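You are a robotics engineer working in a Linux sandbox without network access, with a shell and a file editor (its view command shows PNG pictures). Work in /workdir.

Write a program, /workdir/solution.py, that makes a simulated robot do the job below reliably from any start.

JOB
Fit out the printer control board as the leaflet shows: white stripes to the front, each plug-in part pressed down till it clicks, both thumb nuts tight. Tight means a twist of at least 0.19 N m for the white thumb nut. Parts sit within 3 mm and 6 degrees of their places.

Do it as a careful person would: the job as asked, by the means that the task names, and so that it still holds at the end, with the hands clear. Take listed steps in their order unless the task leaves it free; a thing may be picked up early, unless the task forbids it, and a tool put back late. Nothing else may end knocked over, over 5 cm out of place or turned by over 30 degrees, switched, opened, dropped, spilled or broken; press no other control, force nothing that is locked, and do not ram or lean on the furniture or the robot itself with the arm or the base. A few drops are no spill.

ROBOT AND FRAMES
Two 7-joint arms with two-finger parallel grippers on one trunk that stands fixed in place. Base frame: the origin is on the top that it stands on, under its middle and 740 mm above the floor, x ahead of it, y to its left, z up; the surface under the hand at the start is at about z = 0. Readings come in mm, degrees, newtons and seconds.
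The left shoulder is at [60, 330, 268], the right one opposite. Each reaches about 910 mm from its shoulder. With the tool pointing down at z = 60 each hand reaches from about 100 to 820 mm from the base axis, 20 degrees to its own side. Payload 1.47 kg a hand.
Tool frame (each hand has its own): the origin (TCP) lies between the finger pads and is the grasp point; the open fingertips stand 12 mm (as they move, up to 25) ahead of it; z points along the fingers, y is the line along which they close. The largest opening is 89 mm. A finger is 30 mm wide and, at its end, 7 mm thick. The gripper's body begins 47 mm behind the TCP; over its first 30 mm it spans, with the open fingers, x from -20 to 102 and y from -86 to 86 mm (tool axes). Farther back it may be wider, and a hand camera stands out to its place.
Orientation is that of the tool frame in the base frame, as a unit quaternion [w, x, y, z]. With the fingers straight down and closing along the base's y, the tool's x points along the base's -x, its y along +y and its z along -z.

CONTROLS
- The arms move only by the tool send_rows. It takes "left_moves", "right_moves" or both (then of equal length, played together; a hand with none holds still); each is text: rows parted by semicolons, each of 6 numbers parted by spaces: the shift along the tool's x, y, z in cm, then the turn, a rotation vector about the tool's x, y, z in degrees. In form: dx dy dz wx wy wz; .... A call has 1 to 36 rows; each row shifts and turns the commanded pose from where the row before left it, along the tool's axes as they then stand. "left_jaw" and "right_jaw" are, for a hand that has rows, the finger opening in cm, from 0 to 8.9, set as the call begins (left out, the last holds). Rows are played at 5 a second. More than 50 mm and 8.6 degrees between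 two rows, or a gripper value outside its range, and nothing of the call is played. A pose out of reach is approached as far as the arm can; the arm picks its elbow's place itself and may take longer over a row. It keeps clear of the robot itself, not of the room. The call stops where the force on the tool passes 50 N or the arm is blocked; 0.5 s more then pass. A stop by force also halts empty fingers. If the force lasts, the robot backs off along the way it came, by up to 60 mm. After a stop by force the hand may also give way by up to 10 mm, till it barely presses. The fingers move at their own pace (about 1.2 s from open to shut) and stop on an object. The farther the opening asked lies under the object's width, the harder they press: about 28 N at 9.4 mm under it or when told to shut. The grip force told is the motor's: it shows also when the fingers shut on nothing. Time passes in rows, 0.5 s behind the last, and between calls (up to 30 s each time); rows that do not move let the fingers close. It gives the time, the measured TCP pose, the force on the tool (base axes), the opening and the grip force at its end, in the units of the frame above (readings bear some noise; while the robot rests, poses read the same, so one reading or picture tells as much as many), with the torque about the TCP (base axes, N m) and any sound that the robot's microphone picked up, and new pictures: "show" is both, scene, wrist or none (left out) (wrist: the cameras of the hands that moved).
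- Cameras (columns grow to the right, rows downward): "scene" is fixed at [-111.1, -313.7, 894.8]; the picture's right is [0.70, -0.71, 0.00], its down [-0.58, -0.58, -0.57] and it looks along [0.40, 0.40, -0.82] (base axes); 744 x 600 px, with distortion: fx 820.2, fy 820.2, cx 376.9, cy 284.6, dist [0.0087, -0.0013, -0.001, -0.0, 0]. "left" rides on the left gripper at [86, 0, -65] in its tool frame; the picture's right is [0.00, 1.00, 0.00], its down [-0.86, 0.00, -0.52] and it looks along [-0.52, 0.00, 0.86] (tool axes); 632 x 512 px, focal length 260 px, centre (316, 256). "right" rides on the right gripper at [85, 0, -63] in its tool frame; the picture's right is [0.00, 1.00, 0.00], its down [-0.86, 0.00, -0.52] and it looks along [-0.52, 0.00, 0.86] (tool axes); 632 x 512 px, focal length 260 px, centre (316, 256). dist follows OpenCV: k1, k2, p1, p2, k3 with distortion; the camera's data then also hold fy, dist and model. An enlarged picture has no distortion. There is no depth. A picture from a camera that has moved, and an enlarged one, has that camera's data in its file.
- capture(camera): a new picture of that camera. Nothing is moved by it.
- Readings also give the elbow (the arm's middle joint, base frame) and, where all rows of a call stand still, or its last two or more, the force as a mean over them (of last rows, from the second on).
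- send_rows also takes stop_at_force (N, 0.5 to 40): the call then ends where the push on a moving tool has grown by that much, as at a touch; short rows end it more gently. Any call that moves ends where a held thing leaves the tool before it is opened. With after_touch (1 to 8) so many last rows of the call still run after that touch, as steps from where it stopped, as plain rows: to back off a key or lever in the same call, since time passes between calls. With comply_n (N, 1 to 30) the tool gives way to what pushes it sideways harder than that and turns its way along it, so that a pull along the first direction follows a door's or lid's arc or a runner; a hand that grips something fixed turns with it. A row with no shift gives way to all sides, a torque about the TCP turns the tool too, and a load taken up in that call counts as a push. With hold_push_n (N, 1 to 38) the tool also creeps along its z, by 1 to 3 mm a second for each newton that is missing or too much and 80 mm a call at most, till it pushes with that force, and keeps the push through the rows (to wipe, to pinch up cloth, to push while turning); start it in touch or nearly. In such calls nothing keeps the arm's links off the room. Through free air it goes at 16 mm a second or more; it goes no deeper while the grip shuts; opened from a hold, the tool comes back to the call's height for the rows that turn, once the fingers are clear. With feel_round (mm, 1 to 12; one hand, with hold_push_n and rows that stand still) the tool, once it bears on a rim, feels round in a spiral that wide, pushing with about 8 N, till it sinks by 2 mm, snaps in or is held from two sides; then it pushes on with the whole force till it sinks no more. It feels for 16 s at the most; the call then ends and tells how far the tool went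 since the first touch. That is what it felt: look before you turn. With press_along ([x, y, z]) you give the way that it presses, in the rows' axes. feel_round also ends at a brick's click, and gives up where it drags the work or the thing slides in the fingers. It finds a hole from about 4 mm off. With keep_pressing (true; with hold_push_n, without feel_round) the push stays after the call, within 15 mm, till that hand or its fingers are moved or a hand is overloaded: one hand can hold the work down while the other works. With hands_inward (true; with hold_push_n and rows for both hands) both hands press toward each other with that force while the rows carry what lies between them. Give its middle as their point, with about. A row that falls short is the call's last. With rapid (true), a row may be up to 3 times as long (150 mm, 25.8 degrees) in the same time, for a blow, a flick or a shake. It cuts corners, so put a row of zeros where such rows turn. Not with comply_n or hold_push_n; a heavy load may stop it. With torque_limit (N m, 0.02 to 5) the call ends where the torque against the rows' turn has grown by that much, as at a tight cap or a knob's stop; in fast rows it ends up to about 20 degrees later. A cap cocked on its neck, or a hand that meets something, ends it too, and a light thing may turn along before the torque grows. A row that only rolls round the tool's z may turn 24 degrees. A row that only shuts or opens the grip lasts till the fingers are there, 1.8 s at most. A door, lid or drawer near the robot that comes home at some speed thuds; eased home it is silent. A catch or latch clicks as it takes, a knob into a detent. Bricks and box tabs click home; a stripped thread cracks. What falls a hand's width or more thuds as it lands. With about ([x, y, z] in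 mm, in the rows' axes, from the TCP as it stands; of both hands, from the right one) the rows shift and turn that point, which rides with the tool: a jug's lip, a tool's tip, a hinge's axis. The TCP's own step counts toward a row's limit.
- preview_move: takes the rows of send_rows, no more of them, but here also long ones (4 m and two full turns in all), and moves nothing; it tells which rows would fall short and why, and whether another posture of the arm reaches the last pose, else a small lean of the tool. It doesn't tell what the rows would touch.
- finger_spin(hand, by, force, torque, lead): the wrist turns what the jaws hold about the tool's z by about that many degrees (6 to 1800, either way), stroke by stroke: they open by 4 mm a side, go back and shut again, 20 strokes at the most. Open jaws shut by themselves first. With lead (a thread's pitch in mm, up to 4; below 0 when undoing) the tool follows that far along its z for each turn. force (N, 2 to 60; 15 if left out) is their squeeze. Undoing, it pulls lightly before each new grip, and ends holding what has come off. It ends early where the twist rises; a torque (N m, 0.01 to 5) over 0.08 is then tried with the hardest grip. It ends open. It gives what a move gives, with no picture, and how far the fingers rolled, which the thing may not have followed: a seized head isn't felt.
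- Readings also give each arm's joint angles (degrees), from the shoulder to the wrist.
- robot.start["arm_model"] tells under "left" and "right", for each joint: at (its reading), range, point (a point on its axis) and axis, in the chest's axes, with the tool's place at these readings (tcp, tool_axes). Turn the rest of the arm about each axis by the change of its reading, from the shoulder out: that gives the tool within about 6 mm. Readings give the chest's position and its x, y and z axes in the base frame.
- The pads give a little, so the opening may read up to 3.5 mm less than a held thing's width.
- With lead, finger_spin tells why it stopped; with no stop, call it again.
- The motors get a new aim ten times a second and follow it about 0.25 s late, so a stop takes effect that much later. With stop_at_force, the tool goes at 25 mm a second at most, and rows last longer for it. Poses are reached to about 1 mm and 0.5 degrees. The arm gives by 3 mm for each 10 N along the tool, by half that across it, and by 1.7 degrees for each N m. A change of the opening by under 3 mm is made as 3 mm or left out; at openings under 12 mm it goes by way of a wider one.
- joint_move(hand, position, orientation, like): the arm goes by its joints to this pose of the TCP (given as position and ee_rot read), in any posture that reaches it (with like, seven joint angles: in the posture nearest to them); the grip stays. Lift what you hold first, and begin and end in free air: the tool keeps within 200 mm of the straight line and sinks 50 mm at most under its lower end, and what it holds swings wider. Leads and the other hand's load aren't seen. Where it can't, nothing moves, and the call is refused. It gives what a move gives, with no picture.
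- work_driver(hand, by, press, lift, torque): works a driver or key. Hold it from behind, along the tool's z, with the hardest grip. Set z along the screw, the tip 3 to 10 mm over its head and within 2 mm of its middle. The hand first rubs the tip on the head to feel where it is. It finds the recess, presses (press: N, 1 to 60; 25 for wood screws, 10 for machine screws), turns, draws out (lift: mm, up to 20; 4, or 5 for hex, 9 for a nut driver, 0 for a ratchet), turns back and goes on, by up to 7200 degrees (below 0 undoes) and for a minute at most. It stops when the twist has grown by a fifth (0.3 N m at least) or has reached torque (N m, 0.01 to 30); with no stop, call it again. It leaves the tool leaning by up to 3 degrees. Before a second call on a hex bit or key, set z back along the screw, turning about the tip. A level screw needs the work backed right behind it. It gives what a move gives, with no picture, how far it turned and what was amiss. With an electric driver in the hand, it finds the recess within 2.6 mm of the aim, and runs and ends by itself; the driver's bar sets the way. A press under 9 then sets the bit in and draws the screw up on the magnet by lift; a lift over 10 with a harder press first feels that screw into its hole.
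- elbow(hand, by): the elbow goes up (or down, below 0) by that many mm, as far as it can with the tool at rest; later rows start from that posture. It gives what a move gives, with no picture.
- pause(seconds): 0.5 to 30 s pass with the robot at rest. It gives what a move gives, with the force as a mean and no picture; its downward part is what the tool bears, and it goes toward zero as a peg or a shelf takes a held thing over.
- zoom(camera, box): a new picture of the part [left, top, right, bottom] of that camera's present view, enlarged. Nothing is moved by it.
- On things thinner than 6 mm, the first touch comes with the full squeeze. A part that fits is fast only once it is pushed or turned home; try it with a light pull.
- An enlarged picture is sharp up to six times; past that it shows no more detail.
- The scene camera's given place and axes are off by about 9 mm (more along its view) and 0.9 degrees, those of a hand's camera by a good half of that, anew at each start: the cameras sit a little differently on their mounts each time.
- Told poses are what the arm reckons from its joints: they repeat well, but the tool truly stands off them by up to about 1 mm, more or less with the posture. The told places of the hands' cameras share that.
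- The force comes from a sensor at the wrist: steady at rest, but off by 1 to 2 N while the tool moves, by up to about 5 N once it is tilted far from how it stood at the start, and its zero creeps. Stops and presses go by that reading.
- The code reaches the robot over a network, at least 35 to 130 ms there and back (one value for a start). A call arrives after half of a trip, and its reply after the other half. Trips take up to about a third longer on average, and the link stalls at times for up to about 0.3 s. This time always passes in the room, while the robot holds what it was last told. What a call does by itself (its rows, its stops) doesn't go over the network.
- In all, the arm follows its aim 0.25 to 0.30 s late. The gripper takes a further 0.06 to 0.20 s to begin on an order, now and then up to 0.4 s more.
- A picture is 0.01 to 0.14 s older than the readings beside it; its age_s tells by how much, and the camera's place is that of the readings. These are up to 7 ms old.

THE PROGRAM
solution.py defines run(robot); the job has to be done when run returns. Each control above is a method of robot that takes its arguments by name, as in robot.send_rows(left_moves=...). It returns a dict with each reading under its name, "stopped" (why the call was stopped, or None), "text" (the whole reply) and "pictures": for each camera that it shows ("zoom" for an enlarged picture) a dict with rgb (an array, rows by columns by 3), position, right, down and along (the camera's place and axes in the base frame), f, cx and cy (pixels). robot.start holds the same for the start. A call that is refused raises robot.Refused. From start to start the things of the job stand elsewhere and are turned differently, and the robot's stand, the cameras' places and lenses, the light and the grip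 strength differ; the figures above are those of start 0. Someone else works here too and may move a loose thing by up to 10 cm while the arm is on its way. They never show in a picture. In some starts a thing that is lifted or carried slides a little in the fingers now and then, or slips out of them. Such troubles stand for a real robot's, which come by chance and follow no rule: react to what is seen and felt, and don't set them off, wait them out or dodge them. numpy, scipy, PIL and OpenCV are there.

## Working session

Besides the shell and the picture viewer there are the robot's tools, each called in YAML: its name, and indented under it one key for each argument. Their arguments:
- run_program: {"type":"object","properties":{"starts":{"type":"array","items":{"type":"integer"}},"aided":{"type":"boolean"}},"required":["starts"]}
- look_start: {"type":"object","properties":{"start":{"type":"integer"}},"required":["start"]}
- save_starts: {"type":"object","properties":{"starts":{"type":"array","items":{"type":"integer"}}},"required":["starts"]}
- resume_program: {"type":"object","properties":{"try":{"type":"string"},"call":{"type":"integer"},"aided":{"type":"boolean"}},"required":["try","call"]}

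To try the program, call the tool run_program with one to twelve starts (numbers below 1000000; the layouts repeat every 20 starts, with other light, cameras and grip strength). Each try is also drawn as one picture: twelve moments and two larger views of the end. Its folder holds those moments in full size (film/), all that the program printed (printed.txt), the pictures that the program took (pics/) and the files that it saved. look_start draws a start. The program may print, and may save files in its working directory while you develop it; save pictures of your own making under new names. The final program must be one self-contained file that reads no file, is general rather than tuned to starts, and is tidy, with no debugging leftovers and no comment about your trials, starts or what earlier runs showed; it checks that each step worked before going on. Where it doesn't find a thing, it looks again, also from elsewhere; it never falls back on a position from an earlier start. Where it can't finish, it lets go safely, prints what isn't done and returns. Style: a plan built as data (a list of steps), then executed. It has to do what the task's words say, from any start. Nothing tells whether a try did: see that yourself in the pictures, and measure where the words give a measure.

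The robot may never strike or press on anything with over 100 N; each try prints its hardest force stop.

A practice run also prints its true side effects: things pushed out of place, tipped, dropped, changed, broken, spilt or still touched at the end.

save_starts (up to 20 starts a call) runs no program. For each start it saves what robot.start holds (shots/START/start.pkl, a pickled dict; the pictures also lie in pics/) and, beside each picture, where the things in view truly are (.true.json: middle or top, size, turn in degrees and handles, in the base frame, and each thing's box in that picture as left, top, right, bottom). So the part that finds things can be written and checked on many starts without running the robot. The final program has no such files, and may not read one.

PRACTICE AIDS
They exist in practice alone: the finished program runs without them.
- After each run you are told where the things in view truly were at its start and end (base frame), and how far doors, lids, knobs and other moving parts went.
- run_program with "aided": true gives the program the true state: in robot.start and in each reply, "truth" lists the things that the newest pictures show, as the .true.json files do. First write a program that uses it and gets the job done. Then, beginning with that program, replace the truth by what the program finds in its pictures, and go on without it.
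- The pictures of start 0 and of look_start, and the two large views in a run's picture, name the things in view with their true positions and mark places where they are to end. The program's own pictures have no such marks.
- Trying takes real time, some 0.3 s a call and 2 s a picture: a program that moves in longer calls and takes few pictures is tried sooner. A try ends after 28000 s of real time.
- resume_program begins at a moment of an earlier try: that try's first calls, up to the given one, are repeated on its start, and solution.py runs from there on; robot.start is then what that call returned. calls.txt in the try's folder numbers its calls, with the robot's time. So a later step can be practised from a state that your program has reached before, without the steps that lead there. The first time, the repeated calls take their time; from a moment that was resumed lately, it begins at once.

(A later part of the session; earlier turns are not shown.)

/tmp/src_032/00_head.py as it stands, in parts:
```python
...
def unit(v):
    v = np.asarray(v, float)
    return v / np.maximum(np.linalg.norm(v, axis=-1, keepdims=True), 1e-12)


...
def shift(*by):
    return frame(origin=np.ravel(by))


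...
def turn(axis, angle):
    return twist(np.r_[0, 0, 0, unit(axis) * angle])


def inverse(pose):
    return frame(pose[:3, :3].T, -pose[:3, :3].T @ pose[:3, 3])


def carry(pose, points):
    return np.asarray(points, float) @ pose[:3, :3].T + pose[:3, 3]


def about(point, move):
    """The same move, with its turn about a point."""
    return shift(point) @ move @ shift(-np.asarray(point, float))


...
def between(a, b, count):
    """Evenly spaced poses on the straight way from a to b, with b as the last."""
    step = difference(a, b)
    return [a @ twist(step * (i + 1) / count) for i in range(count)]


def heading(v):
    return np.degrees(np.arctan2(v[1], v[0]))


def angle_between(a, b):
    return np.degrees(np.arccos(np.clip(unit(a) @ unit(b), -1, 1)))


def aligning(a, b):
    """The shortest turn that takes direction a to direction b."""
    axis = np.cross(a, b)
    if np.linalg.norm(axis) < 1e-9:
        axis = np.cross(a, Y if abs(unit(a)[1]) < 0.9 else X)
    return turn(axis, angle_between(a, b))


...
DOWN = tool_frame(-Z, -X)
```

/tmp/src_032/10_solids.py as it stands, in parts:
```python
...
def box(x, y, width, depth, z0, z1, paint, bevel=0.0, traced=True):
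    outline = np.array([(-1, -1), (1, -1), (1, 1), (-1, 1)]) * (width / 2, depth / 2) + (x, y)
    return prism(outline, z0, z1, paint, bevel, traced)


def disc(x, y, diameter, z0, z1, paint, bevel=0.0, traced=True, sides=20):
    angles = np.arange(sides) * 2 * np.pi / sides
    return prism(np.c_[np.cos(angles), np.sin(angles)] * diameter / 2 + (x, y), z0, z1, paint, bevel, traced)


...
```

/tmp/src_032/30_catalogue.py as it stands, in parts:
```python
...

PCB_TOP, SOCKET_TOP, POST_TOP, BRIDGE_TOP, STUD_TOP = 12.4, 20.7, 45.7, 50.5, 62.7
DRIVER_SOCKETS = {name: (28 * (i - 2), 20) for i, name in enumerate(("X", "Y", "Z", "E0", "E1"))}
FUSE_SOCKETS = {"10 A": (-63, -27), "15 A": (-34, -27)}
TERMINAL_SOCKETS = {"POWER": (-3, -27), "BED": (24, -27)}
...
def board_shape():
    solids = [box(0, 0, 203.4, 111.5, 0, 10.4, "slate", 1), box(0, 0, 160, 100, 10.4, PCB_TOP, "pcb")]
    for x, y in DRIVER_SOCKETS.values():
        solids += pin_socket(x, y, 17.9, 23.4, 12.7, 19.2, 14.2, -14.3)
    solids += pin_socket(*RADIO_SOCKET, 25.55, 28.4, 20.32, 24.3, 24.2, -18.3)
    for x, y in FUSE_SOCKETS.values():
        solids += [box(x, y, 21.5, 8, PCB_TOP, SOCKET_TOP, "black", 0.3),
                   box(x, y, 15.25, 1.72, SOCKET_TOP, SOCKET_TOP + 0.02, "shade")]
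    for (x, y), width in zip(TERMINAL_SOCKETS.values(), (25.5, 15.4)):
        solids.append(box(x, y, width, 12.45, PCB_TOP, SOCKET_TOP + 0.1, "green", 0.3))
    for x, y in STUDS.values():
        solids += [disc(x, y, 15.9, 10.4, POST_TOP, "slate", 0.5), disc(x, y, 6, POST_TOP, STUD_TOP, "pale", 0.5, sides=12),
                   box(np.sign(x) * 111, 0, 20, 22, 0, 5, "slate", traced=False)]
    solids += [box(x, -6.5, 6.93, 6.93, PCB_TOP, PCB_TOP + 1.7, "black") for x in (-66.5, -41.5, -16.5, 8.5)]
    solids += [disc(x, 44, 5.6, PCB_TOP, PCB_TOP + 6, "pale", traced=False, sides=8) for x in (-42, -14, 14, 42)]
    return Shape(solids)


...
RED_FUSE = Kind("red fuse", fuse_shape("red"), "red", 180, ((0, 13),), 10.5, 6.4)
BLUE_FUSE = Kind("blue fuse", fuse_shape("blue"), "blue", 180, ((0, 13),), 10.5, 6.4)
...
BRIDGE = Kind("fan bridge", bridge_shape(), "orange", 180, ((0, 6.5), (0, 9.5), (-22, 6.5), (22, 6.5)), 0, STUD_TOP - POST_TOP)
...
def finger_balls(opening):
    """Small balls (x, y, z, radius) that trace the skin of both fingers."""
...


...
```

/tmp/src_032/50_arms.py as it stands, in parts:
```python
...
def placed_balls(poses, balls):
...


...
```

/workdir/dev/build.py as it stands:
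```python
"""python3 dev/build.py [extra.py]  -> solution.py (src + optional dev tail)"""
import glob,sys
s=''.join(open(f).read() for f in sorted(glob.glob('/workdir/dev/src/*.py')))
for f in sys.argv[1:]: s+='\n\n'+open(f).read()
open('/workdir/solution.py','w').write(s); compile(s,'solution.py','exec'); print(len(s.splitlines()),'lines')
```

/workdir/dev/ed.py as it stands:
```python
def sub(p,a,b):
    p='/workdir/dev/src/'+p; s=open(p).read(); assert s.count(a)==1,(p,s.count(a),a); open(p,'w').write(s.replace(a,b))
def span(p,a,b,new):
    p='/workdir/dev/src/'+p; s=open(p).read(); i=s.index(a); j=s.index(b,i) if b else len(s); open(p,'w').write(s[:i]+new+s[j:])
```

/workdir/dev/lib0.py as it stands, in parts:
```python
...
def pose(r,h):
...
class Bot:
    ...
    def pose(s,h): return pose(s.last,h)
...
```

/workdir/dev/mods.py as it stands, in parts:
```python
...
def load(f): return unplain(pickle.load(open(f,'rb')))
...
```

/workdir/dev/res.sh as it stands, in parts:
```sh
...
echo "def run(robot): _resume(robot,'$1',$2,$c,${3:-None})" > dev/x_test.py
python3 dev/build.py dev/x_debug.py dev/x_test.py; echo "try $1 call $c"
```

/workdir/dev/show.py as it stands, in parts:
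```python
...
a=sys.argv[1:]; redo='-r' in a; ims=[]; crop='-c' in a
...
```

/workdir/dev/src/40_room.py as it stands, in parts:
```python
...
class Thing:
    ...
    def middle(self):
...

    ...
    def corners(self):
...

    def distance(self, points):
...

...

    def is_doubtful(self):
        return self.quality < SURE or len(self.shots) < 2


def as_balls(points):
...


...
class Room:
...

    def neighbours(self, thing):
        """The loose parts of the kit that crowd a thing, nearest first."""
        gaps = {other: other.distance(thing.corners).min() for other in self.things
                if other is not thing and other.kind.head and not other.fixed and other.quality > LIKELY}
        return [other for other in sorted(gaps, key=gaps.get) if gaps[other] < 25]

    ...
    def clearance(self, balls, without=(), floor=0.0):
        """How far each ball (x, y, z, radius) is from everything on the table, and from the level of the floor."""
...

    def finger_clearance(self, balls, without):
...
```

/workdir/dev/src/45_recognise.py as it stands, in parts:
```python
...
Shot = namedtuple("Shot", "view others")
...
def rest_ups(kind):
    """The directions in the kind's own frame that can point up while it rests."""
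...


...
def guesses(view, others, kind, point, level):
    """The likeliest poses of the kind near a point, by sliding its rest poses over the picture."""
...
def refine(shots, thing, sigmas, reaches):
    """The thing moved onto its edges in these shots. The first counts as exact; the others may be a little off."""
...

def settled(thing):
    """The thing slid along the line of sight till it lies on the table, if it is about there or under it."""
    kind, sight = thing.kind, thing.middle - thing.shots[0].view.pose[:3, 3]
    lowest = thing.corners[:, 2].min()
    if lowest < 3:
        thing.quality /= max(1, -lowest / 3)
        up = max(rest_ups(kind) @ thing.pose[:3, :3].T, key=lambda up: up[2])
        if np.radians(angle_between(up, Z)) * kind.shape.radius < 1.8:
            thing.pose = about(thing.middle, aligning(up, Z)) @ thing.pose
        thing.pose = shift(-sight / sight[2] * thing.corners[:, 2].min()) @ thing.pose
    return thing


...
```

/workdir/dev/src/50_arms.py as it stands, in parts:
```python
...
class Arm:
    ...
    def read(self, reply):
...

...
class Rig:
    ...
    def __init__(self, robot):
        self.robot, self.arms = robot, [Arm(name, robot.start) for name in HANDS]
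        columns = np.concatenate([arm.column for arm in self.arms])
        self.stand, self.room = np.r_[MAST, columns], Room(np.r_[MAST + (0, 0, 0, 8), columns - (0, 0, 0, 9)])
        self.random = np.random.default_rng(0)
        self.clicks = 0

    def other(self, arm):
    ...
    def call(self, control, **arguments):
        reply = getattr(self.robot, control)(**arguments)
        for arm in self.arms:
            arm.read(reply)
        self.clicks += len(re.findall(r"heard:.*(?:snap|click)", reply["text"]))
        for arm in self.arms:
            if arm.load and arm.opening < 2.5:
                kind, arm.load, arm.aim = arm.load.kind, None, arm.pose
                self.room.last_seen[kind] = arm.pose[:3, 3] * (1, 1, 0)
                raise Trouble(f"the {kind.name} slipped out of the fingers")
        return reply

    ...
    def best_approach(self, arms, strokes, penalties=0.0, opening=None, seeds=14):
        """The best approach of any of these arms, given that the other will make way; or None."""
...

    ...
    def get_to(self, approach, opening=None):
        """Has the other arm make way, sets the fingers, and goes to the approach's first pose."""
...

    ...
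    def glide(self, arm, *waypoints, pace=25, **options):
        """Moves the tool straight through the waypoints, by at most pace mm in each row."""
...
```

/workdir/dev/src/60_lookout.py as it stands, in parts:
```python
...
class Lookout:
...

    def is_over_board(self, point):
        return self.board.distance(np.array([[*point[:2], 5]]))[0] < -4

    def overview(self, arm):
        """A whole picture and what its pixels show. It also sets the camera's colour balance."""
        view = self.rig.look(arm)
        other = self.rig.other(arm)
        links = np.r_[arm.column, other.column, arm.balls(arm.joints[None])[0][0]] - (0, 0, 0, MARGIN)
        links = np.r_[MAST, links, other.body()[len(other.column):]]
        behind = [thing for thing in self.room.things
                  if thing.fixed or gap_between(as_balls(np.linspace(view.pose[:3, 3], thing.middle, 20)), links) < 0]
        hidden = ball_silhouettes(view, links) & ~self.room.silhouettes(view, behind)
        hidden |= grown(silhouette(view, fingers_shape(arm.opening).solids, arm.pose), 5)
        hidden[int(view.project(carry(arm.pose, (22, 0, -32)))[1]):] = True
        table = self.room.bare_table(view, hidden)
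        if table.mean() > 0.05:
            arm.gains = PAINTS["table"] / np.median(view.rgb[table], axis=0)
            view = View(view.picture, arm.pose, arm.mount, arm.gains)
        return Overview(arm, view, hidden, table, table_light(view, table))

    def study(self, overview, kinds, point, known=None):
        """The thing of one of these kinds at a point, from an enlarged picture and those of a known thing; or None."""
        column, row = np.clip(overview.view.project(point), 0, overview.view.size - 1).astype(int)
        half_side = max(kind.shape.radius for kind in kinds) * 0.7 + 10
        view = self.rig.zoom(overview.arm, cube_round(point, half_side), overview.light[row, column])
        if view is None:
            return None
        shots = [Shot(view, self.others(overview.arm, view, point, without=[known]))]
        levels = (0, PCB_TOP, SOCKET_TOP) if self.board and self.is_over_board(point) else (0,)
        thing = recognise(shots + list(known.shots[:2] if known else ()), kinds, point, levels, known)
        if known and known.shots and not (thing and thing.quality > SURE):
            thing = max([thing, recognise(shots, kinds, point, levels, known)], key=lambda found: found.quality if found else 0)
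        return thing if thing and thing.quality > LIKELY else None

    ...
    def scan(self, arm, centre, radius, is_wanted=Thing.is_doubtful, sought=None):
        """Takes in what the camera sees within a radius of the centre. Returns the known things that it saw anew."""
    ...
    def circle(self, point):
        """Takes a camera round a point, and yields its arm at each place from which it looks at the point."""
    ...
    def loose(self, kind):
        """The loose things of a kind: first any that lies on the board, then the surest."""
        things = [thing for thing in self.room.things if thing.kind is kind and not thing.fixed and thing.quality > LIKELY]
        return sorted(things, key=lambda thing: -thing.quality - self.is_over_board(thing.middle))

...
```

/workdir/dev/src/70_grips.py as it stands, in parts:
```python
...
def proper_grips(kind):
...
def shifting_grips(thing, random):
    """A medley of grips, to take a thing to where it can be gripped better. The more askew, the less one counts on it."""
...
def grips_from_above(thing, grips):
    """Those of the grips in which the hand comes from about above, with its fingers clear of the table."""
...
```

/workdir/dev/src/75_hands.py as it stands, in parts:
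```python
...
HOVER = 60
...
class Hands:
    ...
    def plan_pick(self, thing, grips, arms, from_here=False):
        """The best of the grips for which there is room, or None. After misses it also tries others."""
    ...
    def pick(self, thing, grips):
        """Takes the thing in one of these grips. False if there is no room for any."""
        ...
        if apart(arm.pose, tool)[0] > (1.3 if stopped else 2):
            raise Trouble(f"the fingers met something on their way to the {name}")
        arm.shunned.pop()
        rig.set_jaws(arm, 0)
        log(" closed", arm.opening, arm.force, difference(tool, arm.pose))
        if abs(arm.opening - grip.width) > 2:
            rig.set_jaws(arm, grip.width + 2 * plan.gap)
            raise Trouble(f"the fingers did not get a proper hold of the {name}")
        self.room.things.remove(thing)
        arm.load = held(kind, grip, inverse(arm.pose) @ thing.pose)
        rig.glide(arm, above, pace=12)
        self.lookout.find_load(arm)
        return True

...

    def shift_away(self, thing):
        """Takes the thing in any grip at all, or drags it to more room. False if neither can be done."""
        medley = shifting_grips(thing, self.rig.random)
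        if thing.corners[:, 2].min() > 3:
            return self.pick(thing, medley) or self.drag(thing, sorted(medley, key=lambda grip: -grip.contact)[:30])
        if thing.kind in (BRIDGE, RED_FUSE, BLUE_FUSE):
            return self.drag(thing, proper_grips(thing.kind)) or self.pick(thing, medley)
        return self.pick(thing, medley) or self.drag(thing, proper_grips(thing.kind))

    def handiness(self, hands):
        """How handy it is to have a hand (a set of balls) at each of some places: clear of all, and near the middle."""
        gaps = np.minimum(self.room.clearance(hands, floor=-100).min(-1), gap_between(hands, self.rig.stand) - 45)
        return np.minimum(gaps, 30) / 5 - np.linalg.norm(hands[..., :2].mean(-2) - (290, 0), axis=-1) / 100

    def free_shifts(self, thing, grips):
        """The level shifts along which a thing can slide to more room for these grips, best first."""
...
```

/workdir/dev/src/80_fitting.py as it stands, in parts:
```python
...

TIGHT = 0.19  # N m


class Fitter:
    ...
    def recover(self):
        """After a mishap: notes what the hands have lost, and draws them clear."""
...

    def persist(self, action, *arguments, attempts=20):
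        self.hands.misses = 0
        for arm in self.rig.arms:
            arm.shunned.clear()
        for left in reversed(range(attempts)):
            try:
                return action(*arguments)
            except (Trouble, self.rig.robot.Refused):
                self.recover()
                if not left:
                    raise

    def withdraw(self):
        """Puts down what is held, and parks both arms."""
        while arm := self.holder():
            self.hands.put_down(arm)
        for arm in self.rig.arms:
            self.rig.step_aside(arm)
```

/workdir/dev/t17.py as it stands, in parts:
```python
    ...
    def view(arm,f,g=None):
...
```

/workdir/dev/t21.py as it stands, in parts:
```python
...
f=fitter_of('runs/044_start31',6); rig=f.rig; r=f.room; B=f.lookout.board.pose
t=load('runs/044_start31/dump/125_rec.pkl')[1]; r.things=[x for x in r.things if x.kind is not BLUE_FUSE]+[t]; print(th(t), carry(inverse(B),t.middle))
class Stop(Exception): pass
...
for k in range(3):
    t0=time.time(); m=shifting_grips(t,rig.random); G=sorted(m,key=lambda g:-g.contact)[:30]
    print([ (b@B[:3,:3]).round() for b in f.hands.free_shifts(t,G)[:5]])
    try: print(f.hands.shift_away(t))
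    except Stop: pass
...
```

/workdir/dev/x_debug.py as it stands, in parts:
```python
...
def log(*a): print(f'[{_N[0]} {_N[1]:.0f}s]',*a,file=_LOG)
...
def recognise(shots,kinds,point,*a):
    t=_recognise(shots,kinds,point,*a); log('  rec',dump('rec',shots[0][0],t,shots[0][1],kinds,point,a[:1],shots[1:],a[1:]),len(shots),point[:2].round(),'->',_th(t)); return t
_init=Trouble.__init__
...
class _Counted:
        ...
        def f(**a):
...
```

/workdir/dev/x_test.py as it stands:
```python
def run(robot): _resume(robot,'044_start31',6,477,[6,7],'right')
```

View /workdir/view/a.png

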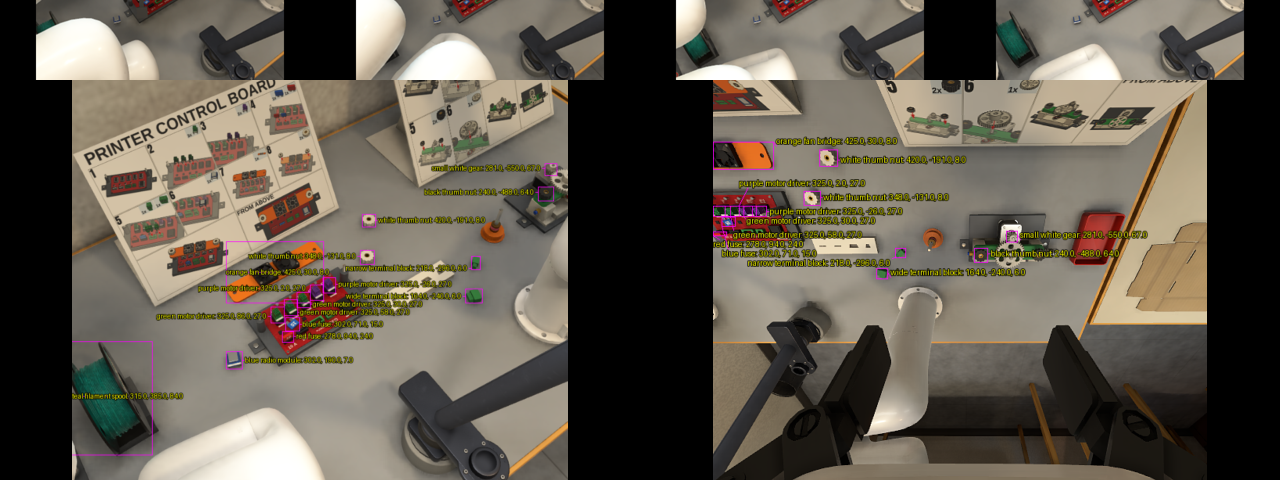

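```bash
cd /workdir; grep -n "levels\|is_over_board\|settled" dev/src/*.py dev/x_debug.py dev/t10.py dev/show.py | cut -c1-220; python3 - <<'E'
import sys; sys.path.insert(0,'dev')
from ed import *
span('45_recognise.py','def settled',None,'''def settled(thing, ground):
    """The thing slid along the line of sight till it lies on the ground, if it is about there or under it."""
    kind, sight, level = thing.kind, thing.middle - thing.shots[0].view.pose[:3, 3], ground(thing.middle)
    lowest = thing.corners[:, 2].min() - level
    if lowest < 3:
        thing.quality /= max(1, -lowest / 3)
        up = max(rest_ups(kind) @ thing.pose[:3, :3].T, key=lambda up: up[2])
        if np.radians(angle_between(up, Z)) * kind.shape.radius < 1.8:
            thing.pose = about(thing.middle, aligning(up, Z)) @ thing.pose
        thing.pose = shift(sight / sight[2] * (level - thing.corners[:, 2].min())) @ thing.pose
    return thing


def recognise(shots, kinds, point, ground, known=None):
    """The thing of one of these kinds that explains the shots best near a point, or None. Ground gives a place's level."""
    ranked = [sorted(guesses(*shots[0], kind, point, level), key=lambda guess: -guess[0])[:4]
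              for kind in kinds for level in ((0, ground(point), SOCKET_TOP) if ground(point) else (0,))]
    top, found = max((group[0][0] for group in ranked), default=0), []
    likely = [guess for group in ranked for score, guess in group if score > max(0.6 * group[0][0], 0.35 * top, 1)]
    for guess in likely + [known] * bool(known):
        size = guess.kind.shape.radius
        sigmas, reaches = (5, 5, 2.5, 150 / size, 150 / size, 12), (size / 14 + 1.5, 2, 1.2, 0.7, 0.5)
        found.append(settled(refine(shots, guess, sigmas, reaches), ground))
    best = max(found, key=Thing.merit, default=None)
    twins = [Thing(best.kind, best.pose @ turn(Z, angle)) for angle in best.kind.twins] if best else []
    found += [settled(refine(shots, twin, (1, 1, 1, 5, 5, 5), (1.2, 0.7, 0.5)), ground) for twin in twins]
    return max(found, key=Thing.merit, default=None)
''')
span('60_lookout.py','    def is_over_board','    def overview','''    def ground(self, point):
        """The level of the table or the board under a point."""
        place = np.abs(carry(inverse(self.board.pose), point)[:2]) if self.board else np.inf
        return max([z for *half_sides, z in BOARD_LEVELS if np.less(place, half_sides).all()], default=0)

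''')
sub('60_lookout.py','''        levels = (0, PCB_TOP, SOCKET_TOP) if self.board and self.is_over_board(point) else (0,)
''','')
sub('60_lookout.py','kinds, point, levels, known)\n','kinds, point, self.ground, known)\n')
sub('60_lookout.py','''            thing = max([thing, recognise(shots, kinds, point, levels, known)], key=lambda found: found.quality if found else 0)
''','''            fresh = recognise(shots, kinds, point, self.ground, known)
            thing = max(thing, fresh, key=lambda found: found.quality if found else 0)
''')
sub('60_lookout.py','self.is_over_board(thing.middle)','self.ground(thing.middle)')
sub('30_catalogue.py','''STUD_TOP = 12.4, 20.7, 45.7, 50.5, 62.7
''','''STUD_TOP = 12.4, 20.7, 45.7, 50.5, 62.7
BOARD_LEVELS = ((101.7, 55.75, 10.4), (80, 50, PCB_TOP))  # half the width, half the depth and the top of base and circuit board
''')
sub('30_catalogue.py','''    solids = [box(0, 0, 203.4, 111.5, 0, 10.4, "slate", 1), box(0, 0, 160, 100, 10.4, PCB_TOP, "pcb")]''','''    (base_x, base_y, base_top), (pcb_x, pcb_y, _) = BOARD_LEVELS
    solids = [box(0, 0, 2 * base_x, 2 * base_y, 0, base_top, "slate", 1), box(0, 0, 2 * pcb_x, 2 * pcb_y, base_top, PCB_TOP, "pcb")]''')
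sub('30_catalogue.py','disc(x, y, 15.9, 10.4, POST_TOP','disc(x, y, 15.9, base_top, POST_TOP')
s=open('dev/x_debug.py').read()
s=s.replace("kinds,point,a[:1],shots[1:],a[1:])","kinds,point,[a[0](point)],shots[1:],a[1:])")
open('dev/x_debug.py','w').write(s)
E
sed -n '/def free_shifts/,/def free_places/p' dev/src/75_hands.py
```

```text
dev/src/45_recognise.py:183:def settled(thing):
dev/src/45_recognise.py:196:def recognise(shots, kinds, point, levels=(0,), known=None):
dev/src/45_recognise.py:199:              for kind in kinds for level in levels]
dev/src/45_recognise.py:205:        found.append(settled(refine(shots, guess, sigmas, reaches)))
dev/src/45_recognise.py:208:    found += [settled(refine(shots, twin, (1, 1, 1, 5, 5, 5), (1.2, 0.7, 0.5))) for twin in twins]
dev/src/60_lookout.py:36:    def is_over_board(self, point):
dev/src/60_lookout.py:64:        levels = (0, PCB_TOP, SOCKET_TOP) if self.board and self.is_over_board(point) else (0,)
dev/src/60_lookout.py:65:        thing = recognise(shots + list(known.shots[:2] if known else ()), kinds, point, levels, known)
dev/src/60_lookout.py:67:            thing = max([thing, recognise(shots, kinds, point, levels, known)], key=lambda found: found.quality if found else 0)
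dev/src/60_lookout.py:201:        return sorted(things, key=lambda thing: -thing.quality - self.is_over_board(thing.middle))
    def free_shifts(self, thing, grips):
        """The level shifts along which a thing can slide to more room for these grips, best first."""
        hull = thing.corners[ConvexHull(thing.corners[:, :2]).vertices]
        rim = np.linspace(hull, np.roll(hull, 1, 0), int(thing.kind.shape.radius / 8) + 1).reshape(-1, 3)
        rim[:, 2] = thing.corners[:, 2].min() + 4.5
        ways = [(self.lookout.board.pose @ turn(Z, bearing))[:, 0] * (1, 1, 0, 0) for bearing in range(0, 360, 15)]
        shifts = np.array([np.outer(range(0, 130, 6), way) for way in ways])

        def gaps(balls):
            return self.room.clearance(balls + shifts[:, :, None], [thing], floor=-100).min(2)

        gains, usable = np.full(shifts.shape[:2], -99.0), grips_from_above(thing, grips)
        for grip in usable[::len(usable) // 5 + 1]:
            fingers, hand = (placed_balls((thing.pose @ grip.tool)[None], balls(grip.width + 12))[0] for balls in (finger_balls, hand_balls))
            gains = np.maximum(gains, np.minimum(gaps(fingers[::2]), 8) / 2 + self.handiness(hand + shifts[:, :, None]))
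        gains -= np.linalg.norm(shifts, axis=2) / 80 + gains[0, 0]
        way = gaps(as_balls(rim))
        gains[np.minimum.accumulate(way, axis=1) < min(way[0, 0], 3) - 0.5] = 0
        return [shifts[index, gains[index].argmax(), :3] for index in np.argsort(-gains.max(1)) if gains[index].max() > 0.3]

    def drag(self, thing, grips):
        """Slides the thing under the shut fingertips to where it is handier for these grips. False if it cannot."""
        rig, start, balls, tools = self.rig, thing.pose, finger_balls(0), []
        top, square = np.r_[thing.middle[:2], thing.corners[:, 2].max()], heading(self.lookout.board.pose[:3, 0])
        for lean, bearing, roll in itertools.product((0, 15, 30, 42), range(0, 360, 45), range(0, 360, 90)):
            tool = turn(Z, square + bearing) @ turn(Y, lean) @ turn(Z, roll) @ DOWN
            skin = carry(tool, balls[:, :3])
            tools.append((lean / 20, shift(top + Z - skin[skin[:, 2] < skin[:, 2].min() + 0.1].mean(0)) @ tool))

        def is_pickable(by):
            thing.pose = shift(by) @ start
            plan = self.plan_pick(thing, grips, rig.arms)
            thing.pose = start
            return bool(plan)

        for by in sorted(self.free_shifts(thing, grips)[:5], key=is_pickable, reverse=True):
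            options = [(cost, [tool @ shift(0, 0, -HOVER), tool, shift(by) @ tool]) for cost, tool in tools if self.room.finger_clearance(
                placed_balls(np.array(between(tool, shift(by) @ tool, 6) + [tool]), balls), [thing]) > 1.5]
            approach = options and rig.best_approach(rig.arms, [stroke for _, stroke in options], [cost for cost, _ in options], 0, 6)
            if approach:
                arm, tool = approach.arm, approach.poses[1]
                log("drag", arm.name, thing.middle, by, tool[:3, 2])
                rig.get_to(approach, 0)
                rig.glide(arm, shift(0, 0, 12) @ tool, pace=12, stop_at_force=6)
                free = arm.force
                rig.glide(arm, shift(0, 0, -4) @ tool, pace=2, stop_at_force=4)
                if abs(arm.pose[2, 3] - tool[2, 3]) < 3.5:
                    rig.glide(arm, shift(0, 0, (arm.force - free)[2] / 3 - 2) @ arm.aim)
                    log(" on it", arm.pose[:3, 3] - tool[:3, 3], arm.force)
                    rig.glide(arm, shift(by) @ arm.aim, pace=4, stop_at_force=15)
                    log(" dragged", arm.pose[:3, 3] - tool[:3, 3], arm.force)
                    thing.pose, thing.shots = shift((arm.pose - tool)[:3, 3] * (1, 1, 0)) @ start, ()
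                rig.glide(arm, shift(0, 0, 12) @ arm.aim, shift(0, 0, 12) @ arm.aim @ shift(0, 0, -HOVER), pace=12)
                for arm in itertools.islice(self.lookout.circle(thing.middle), 1):
                    self.lookout.scan(arm, thing.middle, 150, lambda other: other is thing, thing.kind)
                return True
        return False

    def free_places(self, radius):
```

```bash
cd /workdir; python3 - <<'E'
import sys; sys.path.insert(0,'dev')
from ed import *
span('75_hands.py','    def shift_away','    def handiness','''    def shift_away(self, thing):
        """Takes the thing in any grip at all, or slides it to more room. False if neither can be done."""
        medley = shifting_grips(thing, self.rig.random)
        if thing.corners[:, 2].min() > 3:
            return self.pick(thing, medley) or self.slide(thing, sorted(medley, key=lambda grip: -grip.contact)[:30], True)
        if thing.kind in (BRIDGE, RED_FUSE, BLUE_FUSE):
            return self.slide(thing, proper_grips(thing.kind)) or self.pick(thing, medley)
        return self.pick(thing, medley) or self.slide(thing, proper_grips(thing.kind))

''')
sub('75_hands.py','''        gains -= np.linalg.norm(shifts, axis=2) / 80 + gains[0, 0]
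''','''        drops = self.lookout.ground(thing.middle) - np.apply_along_axis(self.lookout.ground, 2, thing.middle + 1.1 * shifts[..., :3])
        gains -= np.linalg.norm(shifts, axis=2) / 80 + np.maximum(drops, 0) / 4 + gains[0, 0]
''')
span('75_hands.py','    def drag','    def free_places','''    def plan_slide(self, thing, grips, from_side):
        """An approach that sets the shut fingertips on the thing or beside it, and slides it to a handier place; or None."""
        start, heights, balls, tools = thing.pose, thing.corners[:, 2], finger_balls(0), []
        spot = np.r_[thing.middle[:2], heights.min() + 3 if from_side else heights.max() + 1]
        for lean, bearing, roll in itertools.product((0, 15, 30, 42), range(0, 360, 45), range(0, 360, 90)):
            tool = turn(Z, heading(self.lookout.board.pose[:3, 0]) + bearing) @ turn(Y, lean) @ turn(Z, roll) @ DOWN
            skin = carry(tool, balls[:, :3])
            tools.append((lean / 20, shift(spot - skin[skin[:, 2] < skin[:, 2].min() + 0.1].mean(0)) @ tool))

        def is_pickable(by):
            thing.pose = shift(by) @ start
            plan = self.plan_pick(thing, grips, self.rig.arms)
            thing.pose = start
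            return bool(plan)

        for by in sorted(self.free_shifts(thing, grips)[:5], key=is_pickable, reverse=True):
            costs, strokes = [], []
            for cost, tool in tools:
                while from_side and thing.distance(carry(tool, balls[:, :3])).min() < 4:
                    tool = shift(-2 * unit(by)) @ tool
                end = shift(by + 3 * unit(by) * from_side) @ tool
                way = np.array([shift(0, 0, 12) @ tool, tool, *between(tool, end, 10)])
                if self.room.finger_clearance(placed_balls(way, balls), [thing]) > 1.5:
                    costs.append(cost)
                    strokes.append([way[0] @ shift(0, 0, -HOVER), tool, end])
            approach = strokes and self.rig.best_approach(self.rig.arms, strokes, costs, 0, 6)
            if approach:
                return approach
        return None

    def slide(self, thing, grips, from_side=False):
        """Drags the thing by its top, or pushes it from the side, to more room for these grips. False if it cannot."""
        rig, approach = self.rig, self.plan_slide(thing, grips, from_side)
        if not approach:
            return False
        arm, (_, tool, end) = approach.arm, approach.poses
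        log("slide", arm.name, thing.middle, (end - tool)[:3, 3], tool[:3, 2], tool[:3, 0], from_side)
        rig.get_to(approach, 0)
        rig.glide(arm, shift(0, 0, 12) @ tool, pace=12, stop_at_force=6)
        free = arm.force
        rig.glide(arm, tool if from_side else shift(0, 0, -4) @ tool, pace=2, stop_at_force=4)
        if abs(arm.pose[2, 3] - tool[2, 3]) < (1.5 if from_side else 3.5):
            if not from_side:
                rig.glide(arm, shift(0, 0, (arm.force - free)[2] / 3 - 2) @ arm.aim)
            log(" on it", arm.pose[:3, 3] - tool[:3, 3], arm.force)
            rig.glide(arm, shift((end - tool)[:3, 3]) @ arm.aim, pace=4, stop_at_force=8 if from_side else 15)
            log(" slid", arm.pose[:3, 3] - tool[:3, 3], arm.force)
            thing.pose, thing.shots = shift((arm.pose - tool)[:3, 3] * (1, 1, 0)) @ thing.pose, ()
        rig.glide(arm, shift(0, 0, 12) @ arm.aim, shift(0, 0, 12) @ arm.aim @ shift(0, 0, -HOVER), pace=12)
        for arm in itertools.islice(self.lookout.circle(thing.middle), 1):
            self.lookout.scan(arm, thing.middle, 150, lambda other: other is thing, thing.kind)
        return True

''')
sub('50_arms.py','''        self.clicks = 0
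''','''        self.clicks, self.clock = 0, robot.start["clock"]
''')
sub('50_arms.py','''        self.clicks += len(''','''        self.clock = reply["clock"]
        self.clicks += len(''')
span('80_fitting.py','    def persist','    def withdraw','''    def persist(self, action, *arguments, attempts=20):
        """Repeats an action till it works, or till the attempts or the patience have run out."""
        self.hands.misses, started = 0, self.rig.clock
        for arm in self.rig.arms:
            arm.shunned.clear()
        while True:
            try:
                return action(*arguments)
            except (Trouble, self.rig.robot.Refused):
                self.recover()
                attempts -= 1
                if not attempts or self.rig.clock > started + PATIENCE:
                    raise

''')
sub('80_fitting.py','TIGHT = 0.19  # N m\n','TIGHT = 0.19  # N m\nPATIENCE = 2000  # s for one step\n')
E
sed -i 's/print(f.hands.shift_away(t))/print(f.hands.shift_away(t))/' dev/t21.py; python3 dev/t21.py; python3 dev/build.py dev/x_debug.py dev/x_test.py
```

```text
blue fuse [301.5  70.4  14.1] up[ 0.01  1.   -0.04] q0.65 [-40.77  -3.34  14.86]
[array([-104.,  -28.,    0.]), array([-30.,  -0.,   0.]), array([30.,  0., -0.])]
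False
33.56075596809387
[array([-104.,  -28.,    0.]), array([30.,  0., -0.]), array([-30.,  -0.,   0.])]
False
30.586352586746216
[array([-104.,  -28.,    0.]), array([36.,  0., -0.]), array([ 6., -2., -0.]), array([-30.,  -0.,   0.]), array([ 5., -3., -0.])]
False
33.2736599445343
2290 lines
```

```bash
cd /workdir; python3 - <<'E'
import sys; sys.path.insert(0,'dev')
from ed import *
sub('75_hands.py','heights.min() + 3 if from_side','heights.min() + 3.7 if from_side')
sub('75_hands.py','placed_balls(way, balls), [thing]) > 1.5:','placed_balls(way, balls), [thing]) > (0.7 if from_side else 1.5):')
s=open('dev/t21.py').read()
s=s.replace("r.things=[x","t.shots=(Shot(load('runs/044_start31/dump/125_rec.pkl')[0],[]),); t=settled(t,f.lookout.ground); r.things=[x")
open('dev/t21.py','w').write(s)
E
python3 dev/t21.py; python3 dev/build.py dev/x_debug.py dev/x_test.py
```

```text
blue fuse [301.7  70.8  15. ] up[ 0.  1. -0.] q0.65 [-41.17  -3.1   15.73]
[array([-110.,  -30.,    0.]), array([-30.,  -0.,   0.]), array([30.,  0., -0.]), array([12., -3., -0.]), array([ 4., -4., -0.])]
slide right [301.69  70.83  15.  ] [ 0.03 57.    0.  ] [-0.26  0.   -0.97] [-0. -1.  0.] True
20.78212594985962
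[array([-104.,  -28.,    0.]), array([36.,  0., -0.]), array([  3., -12.,  -0.]), array([-54.,  -0.,   0.]), array([ 4., -4., -0.])]
slide left [301.69  70.83  15.  ] [ -0.03 -69.     0.  ] [ 0.    0.5  -0.87] [-0.   -0.87 -0.5 ] True
21.23428201675415
[array([-104.,  -28.,    0.]), array([-30.,  -0.,   0.])]
slide right [301.69  70.83  15.  ] [ 0.02 33.    0.  ] [-0.26  0.   -0.97] [-0. -1.  0.] True
21.742857933044434
2290 lines
```

```bash
cd /workdir; python3 - <<'E'
import sys; sys.path.insert(0,'dev')
from ed import *
sub('60_lookout.py','return max([z for *half_sides, z in','return max([z + self.board.pose[2, 3] for *half_sides, z in')
E
echo "def run(robot): _resume(robot,'044_start31',6,477,[6],'right')" > dev/x_test.py; python3 dev/build.py dev/x_debug.py dev/x_test.py
cat > dev/lg2.sh <<'E'
#!/bin/bash
cut -c1-${3:-170} runs/$1/log.txt | sed 's/np.float64//g; s/  */ /g; s/\[ /[/g; s/ \]/]/g; s/(left hand)//; s/(right hand)//; s/; the commanded.*//' | grep -v "${2:-slid?}"
E
chmod +x dev/lg2.sh
```

```text
2290 lines
```

resume_program:
  try: "044_start31"
  call: 477

```text
start 31: the program ran to its end; ended at 2359 s after 766 calls; force stops 0; side effects: none; picture: runs/046_start31/film.png
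truly, at the start (base frame, mm): orange fan bridge middle [425.0, 30.0, 8.0], turned -90.0 degrees; green motor driver middle [373.0, 187.0, 7.0], turned 55.0 degrees; green motor driver middle [177.0, -50.0, 7.0], turned 155.0 degrees; green motor driver middle [328.0, 264.0, 7.0], turned 36.0 degrees; purple motor driver middle [124.0, 98.0, 7.0], turned 77.0 degrees; purple motor driver middle [440.0, -109.0, 7.0], turned 62.0 degrees; blue radio module middle [302.0, 190.0, 7.0], turned -110.0 degrees; red fuse middle [171.0, -127.0, 3.0], turned 37.0 degrees; blue fuse middle [228.0, -14.0, 3.0], turned -172.0 degrees; wide terminal block middle [164.0, -240.0, 6.0], turned -20.0 degrees; narrow terminal block middle [218.0, -296.0, 6.0], turned 124.0 degrees; white thumb nut middle [348.0, -131.0, 8.0], turned 77.0 degrees; white thumb nut middle [420.0, -191.0, 8.0], turned 130.0 degrees; leaflet middle [580.0, 48.0, 133.0], turned -89.0 degrees; teal filament spool middle [315.0, 385.0, 84.0], turned 0.0 degrees; white plug holder middle [240.0, -170.0, 5.0], turned -90.0 degrees
truly, at the end (base frame, mm): orange fan bridge middle [425.0, 30.0, 8.0], turned -90.0 degrees; green motor driver middle [325.0, 30.0, 27.0], turned -90.0 degrees; green motor driver middle [325.0, 86.0, 27.0], turned -90.0 degrees; green motor driver middle [325.0, 58.0, 27.0], turned -90.0 degrees; purple motor driver middle [325.0, -26.0, 27.0], turned -90.0 degrees; purple motor driver middle [325.0, 2.0, 27.0], turned -90.0 degrees; blue radio module middle [302.0, 190.0, 7.0], turned -110.0 degrees; red fuse middle [278.0, 94.0, 24.0], turned 90.0 degrees; blue fuse middle [304.0, 100.0, 15.0], turned 90.0 degrees; wide terminal block middle [164.0, -240.0, 6.0], turned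 -20.0 degrees; narrow terminal block middle [218.0, -296.0, 6.0], turned 124.0 degrees; white thumb nut middle [348.0, -131.0, 8.0], turned 77.0 degrees; white thumb nut middle [420.0, -191.0, 8.0], turned 130.0 degrees; teal filament spool middle [315.0, 385.0, 84.0], turned 0.0 degrees; leaflet middle [580.0, 48.0, 133.0], turned -89.0 degrees; ball bearing middle [316.0, 485.0, 15.0], turned -90.0 degrees
stopped
```

```bash
cd /workdir; dev/lg2.sh 046_start31 "slid?\|radio module\|plug holder" 150 | head -60
```

```text
[477 0s] ===== 6 blue fuse cpu 1 real 1
[480 680s] POSTURE [41.2 -1.9 11.8 118.5 21.5 67.8 -106.1] [51.72 -1.8 1.53 118.39 21.01 67.82 -105.63]
[484 680s] rec 003 1 [301. 70.] -> blue fuse [302.2 70.6 14.3] up[-0. 1. -0.] q0.70
[488 688s] rec 004 2 [302. 71.] -> blue fuse [301.8 70.4 14.3] up[0. 1. -0.] q0.81
[493 700s] rec 005 3 [302. 70.] -> blue fuse [301.5 71.4 14.3] up[-0. 1. -0.] q0.70
[493 700s] slide left [301.49 71.36 14.31] [0.02 33. 0.] [-0.26 0. -0.97] [0. 1. -0.] True
[497 729s] on it [-0.8 -0.36 -0.02] [-0.7 0.7 0.4]
[498 732s] slid [-0.5 33.54 -0.22] [-0.1 0.2 0.3]
[504 738s] rec 006 1 [301. 105.] -> blue fuse [302.6 98.3 14.3] up[-0. 1. -0.] q0.83
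[508 744s] rec 007 2 [303. 98.] -> blue fuse [302. 99.8 17.8] up[0.02 1. -0.01] q0.69
[513 756s] rec 008 3 [302. 100.] -> blue fuse [303.4 98.8 14.3] up[-0. 1. -0.] q0.87
[513 756s] TROUBLE there is no room for the fingers at the blue fuse
[519 791s] rec 009 3 [303. 99.] -> blue fuse [302.8 99.6 14.3] up[0. 1. -0.] q0.72
[524 803s] rec 010 3 [303. 100.] -> blue fuse [302.6 100.3 14.3] up[0. 1. -0.] q0.68
[529 814s] rec 011 3 [303. 100.] -> blue fuse [303.7 100.3 14.3] up[0. 1. -0.] q0.66
[534 825s] rec 012 3 [304. 100.] -> blue fuse [303.8 99.4 14.3] up[0. 1. 0.] q0.61
[534 825s] rec 013 1 [304. 100.] -> blue fuse [303.8 99.4 14.3] up[-0. 1. 0.] q0.74
[539 842s] rec 014 2 [304. 99.] -> blue fuse [303.4 99.4 14.3] up[-0. 1. -0.] q0.83
[539 842s] TROUBLE there is no room for the fingers at the blue fuse
[544 870s] rec 015 3 [303. 99.] -> blue fuse [302.8 99.4 14.3] up[-0. 1. -0.] q0.80
[549 882s] rec 016 3 [303. 99.] -> blue fuse [302.1 100.6 14.3] up[-0. 1. -0.] q0.70
[555 915s] rec 018 3 [302. 101.] -> blue fuse [302.8 99.3 14.3] up[-0. 1. -0.] q0.69
[562 928s] rec 021 3 [303. 99.] -> blue fuse [302.5 101. 14.3] up[-0. 1. 0.] q0.66
[568 943s] rec 023 3 [302. 101.] -> blue fuse [303.7 100.4 14.3] up[0. 1. 0.] q0.67
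[574 957s] rec 025 3 [304. 100.] -> blue fuse [303.1 99.7 14.3] up[-0. 1. -0.] q0.66
[582 976s] rec 027 3 [303. 100.] -> blue fuse [301.5 98.9 14.3] up[0. 1. 0.] q0.78
[588 990s] rec 029 3 [301. 99.] -> blue fuse [302.3 99.3 14.3] up[-0. 1. -0.] q0.93
[595 1007s] rec 031 3 [302. 99.] -> blue fuse [303.8 99.8 14.3] up[-0. 1. 0.] q0.85
[596 1007s] rec 032 1 [375. 408.] -> fan bridge [343.6 527.1 7.4] up[-0. -0. 1.] q0.03
[601 1019s] rec 034 3 [304. 100.] -> blue fuse [303.3 100.1 14.3] up[-0. 1. -0.] q0.64
[601 1019s] rec 035 1 [304. 100.] -> blue fuse [303.3 100.2 14.3] up[-0. 1. -0.] q0.61
[602 1019s] rec 036 1 [228. 435.] -> fan bridge [252.6 439.1 7.4] up[0. 0. 1.] q0.04
[608 1037s] rec 038 3 [303. 100.] -> blue fuse [303.3 99.4 14.3] up[-0. 1. -0.] q0.66
[616 1056s] rec 040 3 [303. 99.] -> blue fuse [301.8 100.4 14.3] up[-0. 1. -0.] q0.82
[621 1067s] rec 042 3 [302. 100.] -> blue fuse [303.7 100.5 14.3] up[-0. 1. -0.] q0.70
[628 1082s] rec 044 3 [304. 101.] -> blue fuse [303.2 99.8 14.3] up[-0. 1. -0.] q0.69
[634 1096s] rec 046 3 [303. 100.] -> blue fuse [303.5 99.1 14.3] up[0. 1. -0.] q0.72
[640 1111s] rec 048 3 [303. 99.] -> blue fuse [303.1 99.4 14.3] up[0. 1. -0.] q0.70
[646 1125s] rec 050 3 [303. 99.] -> blue fuse [304.1 99.6 14.3] up[0. 1. 0.] q0.69
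[651 1137s] rec 052 3 [304. 100.] -> blue fuse [303.4 99.6 14.3] up[-0. 1. 0.] q0.62
[651 1137s] rec 053 1 [304. 100.] -> blue fuse [303.4 102.4 14.3] up[0. 1. 0.] q0.83
[655 1152s] rec 056 2 [303. 102.] -> blue fuse [303.2 99.1 14.3] up[-0. 1. -0.] q0.53
[655 1152s] rec 057 1 [303. 102.] -> blue fuse [301.6 98.8 18.4] up[-0.06 1. 0.06] q0.84
[659 1165s] rec 059 2 [302. 99.] -> blue fuse [303.1 98.8 14.3] up[-0. 1. -0.] q0.84
[660 1165s] rec 060 1 [358. 485.] -> red fuse [361.5 489.6 6.1] up[-0.34 0.93 0.16] q0.21
[661 1165s] rec 061 1 [318. 487.] -> red fuse [318.1 489. 5.4] up[0.1 0.97 -0.21] q0.23
[662 1165s] rec 062 1 [275. 487.] -> red fuse [275.3 489. 4.4] up[0.07 0.99 -0.12] q0.23
[663 1165s] rec 063 1 [233. 487.] -> red fuse [232. 488.5 5.8] up[-0.34 0.94 0.04] q0.25
[667 1175s] rec 065 1 [691. 362.] -> fan bridge [702.9 418.4 7.4] up[-0. 0. -1.] q0.32
[669 1175s] rec 067 1 [315. 487.] -> red fuse [313.3 489.3 5.8] up[0.33 0.94 0.08] q0.32
[670 1175s] rec 068 1 [272. 488.] -> red fuse [268.4 489.2 5.6] up[-0.32 0.95 0.02] q0.21
[671 1175s] rec 069 1 [356. 488.] -> red fuse [356.3 488.4 3.6] up[-0.06 0.99 0.14] q0.20
[675 1182s] rec 071 1 [500. 154.] -> fan bridge [505.1 119.5 7.4] up[0. -0. -1.] q0.05
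[676 1182s] rec 072 1 [531. 241.] -> fan bridge [515.7 162. 7.4] up[0. 0. -1.] q0.08
[677 1182s] rec 073 1 [506. -18.] -> fan bridge [429.8 12.3 7.4] up[0. 0. -1.] q0.23
[678 1182s] rec 074 1 [506. -117.] -> fan bridge [505.6 -30.9 7.4] up[-0. -0. -1.] q0.09
[679 1182s] rec 075 1 [492. -28.] -> red fuse [492.7 -21.2 4.8] up[0.01 0.89 0.46] q0.41
[680 1182s] rec 076 1 [496. 185.] -> red fuse [503.3 186. 3.9] up[0.14 0.99 0.01] q0.23
[681 1182s] rec 077 1 [502. -86.] -> red fuse [498.9 -79.1 2.6] up[-0. 1. 0.] q0.29
[682 1182s] rec 078 1 [491. 120.] -> red fuse [501.8 122.9 2.6] up[0. 1. -0.] q0.19
```

```bash
cd /workdir; python3 - <<'E'
import sys; sys.path.insert(0,'dev')
from ed import *
span('75_hands.py','    def shift_away','    def handiness','''    def shift_away(self, thing):
        """Takes the thing in any grip at all, or slides it to more room, which suits flat ones. False if neither can be done."""
        ways = [lambda: self.pick(thing, shifting_grips(thing, self.rig.random)), lambda: self.slide(thing)]
        flat = thing.kind in (BRIDGE, RED_FUSE, BLUE_FUSE) and not thing.is_raised()
        return any(way() for way in (reversed(ways) if flat else ways))

''')
span('75_hands.py','    def free_shifts','    def free_places','''    def free_shifts(self, thing):
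        """The level shifts along which a thing can slide off the board or to more room for the hand, best first."""
        hull = thing.corners[ConvexHull(thing.corners[:, :2]).vertices]
        rim = np.linspace(hull, np.roll(hull, 1, 0), int(thing.kind.shape.radius / 8) + 1).reshape(-1, 3)
        rim[:, 2] = thing.corners[:, 2].min() + 4.5
        ways = [(self.lookout.board.pose @ turn(Z, bearing))[:, 0] * (1, 1, 0, 0) for bearing in range(0, 360, 15)]
        shifts = np.array([np.outer(range(0, 190 if thing.is_raised() else 130, 6), way) for way in ways])

        def gaps(balls):
            return self.room.clearance(balls + shifts[:, :, None], [thing], floor=-100).min(2)

        gains, usable = np.full(shifts.shape[:2], -99.0), grips_from_above(thing, proper_grips(thing.kind))
        if thing.is_raised():
            gains = 3.0 * (np.apply_along_axis(self.lookout.ground, 2, thing.middle + 0.85 * shifts[..., :3]) == 0)
        for grip in [] if thing.is_raised() else usable[::len(usable) // 5 + 1]:
            fingers, hand = (placed_balls((thing.pose @ grip.tool)[None], balls(grip.width + 12))[0] for balls in (finger_balls, hand_balls))
            gains = np.maximum(gains, np.minimum(gaps(fingers[::2]), 8) / 2 + self.handiness(hand + shifts[:, :, None]))
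        gains -= np.linalg.norm(shifts, axis=2) / 80 + gains[0, 0]
        way = gaps(as_balls(rim))
        gains[np.minimum.accumulate(way, axis=1) < min(way[0, 0], 3) - (4 if thing.is_raised() else 0.5)] = 0
        return [shifts[index, gains[index].argmax(), :3] for index in np.argsort(-gains.max(1)) if gains[index].max() > 0.3]

    def sliding_tools(self, thing, way):
        """Poses (with costs) for the shut fingertips: behind a thing that lies on the board, or else on top of it."""
        heights, square = thing.corners[:, 2], heading(self.lookout.board.pose[:3, 0])
        for lean, bearing, roll in itertools.product((0, 15, 30, 42), range(0, 360, 45), range(0, 360, 90)):
            tool = turn(Z, square + bearing) @ turn(Y, lean) @ turn(Z, roll) @ DOWN
            skin = carry(tool, finger_balls(0)[:, :3])
            tip = skin[skin[:, 2] < skin[:, 2].min() + 0.1].mean(0)
            tool, skin = shift(*thing.middle[:2], 0) @ shift(-tip) @ tool, skin - tip
            if not thing.is_raised():
                yield lean / 20, shift(0, 0, heights.max() + 1) @ tool
                continue
            back = (skin[skin[:, 2] < np.ptp(heights)] @ way).max() + ((thing.middle - thing.corners) @ way).max() + 4
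            for aside in (0, -5, 5):
                yield lean / 20 + abs(aside) / 10, shift(Z * (heights.min() + 3.7) + np.cross(Z, way) * aside - way * back) @ tool

    def plan_slide(self, thing):
        """An approach in which the shut fingers slide the thing to a handier place, or None."""
        start = thing.pose

        def is_pickable(by):
            thing.pose = shift(by) @ start
            plan = self.plan_pick(thing, proper_grips(thing.kind), self.rig.arms)
            thing.pose = start
            return bool(plan)

        def is_free(*tools):
            gap = self.room.finger_clearance(placed_balls(np.array(tools), finger_balls(0)), [thing])
            return gap > (0.7 if thing.is_raised() else 1.5)

        for by in sorted(self.free_shifts(thing)[:5], key=is_pickable, reverse=True):
            options = [(cost, [shift(0, 0, 12) @ tool @ shift(0, 0, -HOVER), tool, shift(by) @ tool])
                       for cost, tool in self.sliding_tools(thing, unit(by))
                       if is_free(tool) and is_free(shift(0, 0, 12) @ tool, *between(tool, shift(by) @ tool, 14))]
            approach = options and self.rig.best_approach(
                self.rig.arms, [stroke for _, stroke in options], [cost for cost, _ in options], 0, 6)
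            if approach:
                return approach
        return None

    def slide(self, thing):
        """Pushes the thing off the board, or drags it over the table by its top. False if it cannot."""
        rig, approach, drags = self.rig, self.plan_slide(thing), not thing.is_raised()
        if not approach:
            return False
        arm, (_, tool, end) = approach.arm, approach.poses
        log("slide", arm.name, thing.middle, (end - tool)[:3, 3], tool[:3, 2], tool[:3, 0], drags)
        rig.get_to(approach, 0)
        rig.glide(arm, shift(0, 0, 12) @ tool, pace=12, stop_at_force=6)
        free = arm.force
        rig.glide(arm, shift(0, 0, -4 * drags) @ tool, pace=2, stop_at_force=4)
        if abs(arm.pose[2, 3] - tool[2, 3]) < (3.5 if drags else 1.5):
            if drags:
                rig.glide(arm, shift(0, 0, (arm.force - free)[2] / 3 - 2) @ arm.aim)
            log(" on it", arm.pose[:3, 3] - tool[:3, 3], arm.force)
            rig.glide(arm, shift((end - tool)[:3, 3]) @ arm.aim, pace=4, stop_at_force=15 if drags else 8)
            log(" slid", arm.pose[:3, 3] - tool[:3, 3], arm.force)
            thing.pose, thing.shots = shift((arm.pose - tool)[:3, 3] * (1, 1, 0)) @ thing.pose, ()
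        rig.glide(arm, shift(0, 0, 12) @ arm.aim, shift(0, 0, 12) @ arm.aim @ shift(0, 0, -HOVER), pace=12)
        if not drags:
            self.room.forget(thing)
        for arm in itertools.islice(self.lookout.circle(thing.middle), 1):
            self.lookout.scan(arm, thing.middle, 150, lambda other: other is thing, thing.kind)
        return True

''')
sub('40_room.py','''    def is_doubtful(self):''','''    def is_raised(self):
        return self.corners[:, 2].min() > 3

    def is_doubtful(self):''')
sub('40_room.py','''    def neighbours(self, thing):''','''    def forget(self, thing):
        self.things.remove(thing)
        self.last_seen[thing.kind] = thing.middle

    def neighbours(self, thing):''')
sub('60_lookout.py','''                self.room.things.remove(thing)
                self.room.last_seen[thing.kind] = thing.middle
''','''                self.room.forget(thing)
''')
s=open('dev/t21.py').read()
s=s.replace("m=shifting_grips(t,rig.random); G=sorted(m,key=lambda g:-g.contact)[:30]","t.pose=shift(k*1.5,k*15,0)@t.pose").replace("free_shifts(t,G)","free_shifts(t)")
open('dev/t21.py','w').write(s)
E
python3 dev/t21.py; python3 dev/build.py dev/x_debug.py dev/x_test.py
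```

```text
blue fuse [301.5  70.5  14.3] up[ 0.  1. -0.] q0.65 [-40.85  -3.29  15.04]
[array([ -0., -66.,  -0.]), array([-72.,  -0.,   0.]), array([-75., -20.,   0.]), array([168.,   0.,  -0.])]
slide right [301.51  70.52  14.31] [ 0.03 72.    0.  ] [ 0.26 -0.   -0.97] [0. 1. 0.] False
8.69360613822937
[array([-54.,  -0.,   0.]), array([-58., -16.,   0.]), array([ 17., -64.,  -0.]), array([-57., -33.,   0.]), array([ -0., -66.,  -0.])]
slide right [303.01  85.52  14.31] [ 0.03 54.    0.  ] [ 0.26 -0.   -0.97] [0. 1. 0.] False
7.8245415687561035
[array([-24.,  -0.,   0.]), array([-23.,  -6.,   0.]), array([-21., -12.,   0.]), array([-21., -21.,   0.]), array([-21., -36.,   0.])]
2.337702512741089
2305 lines
```

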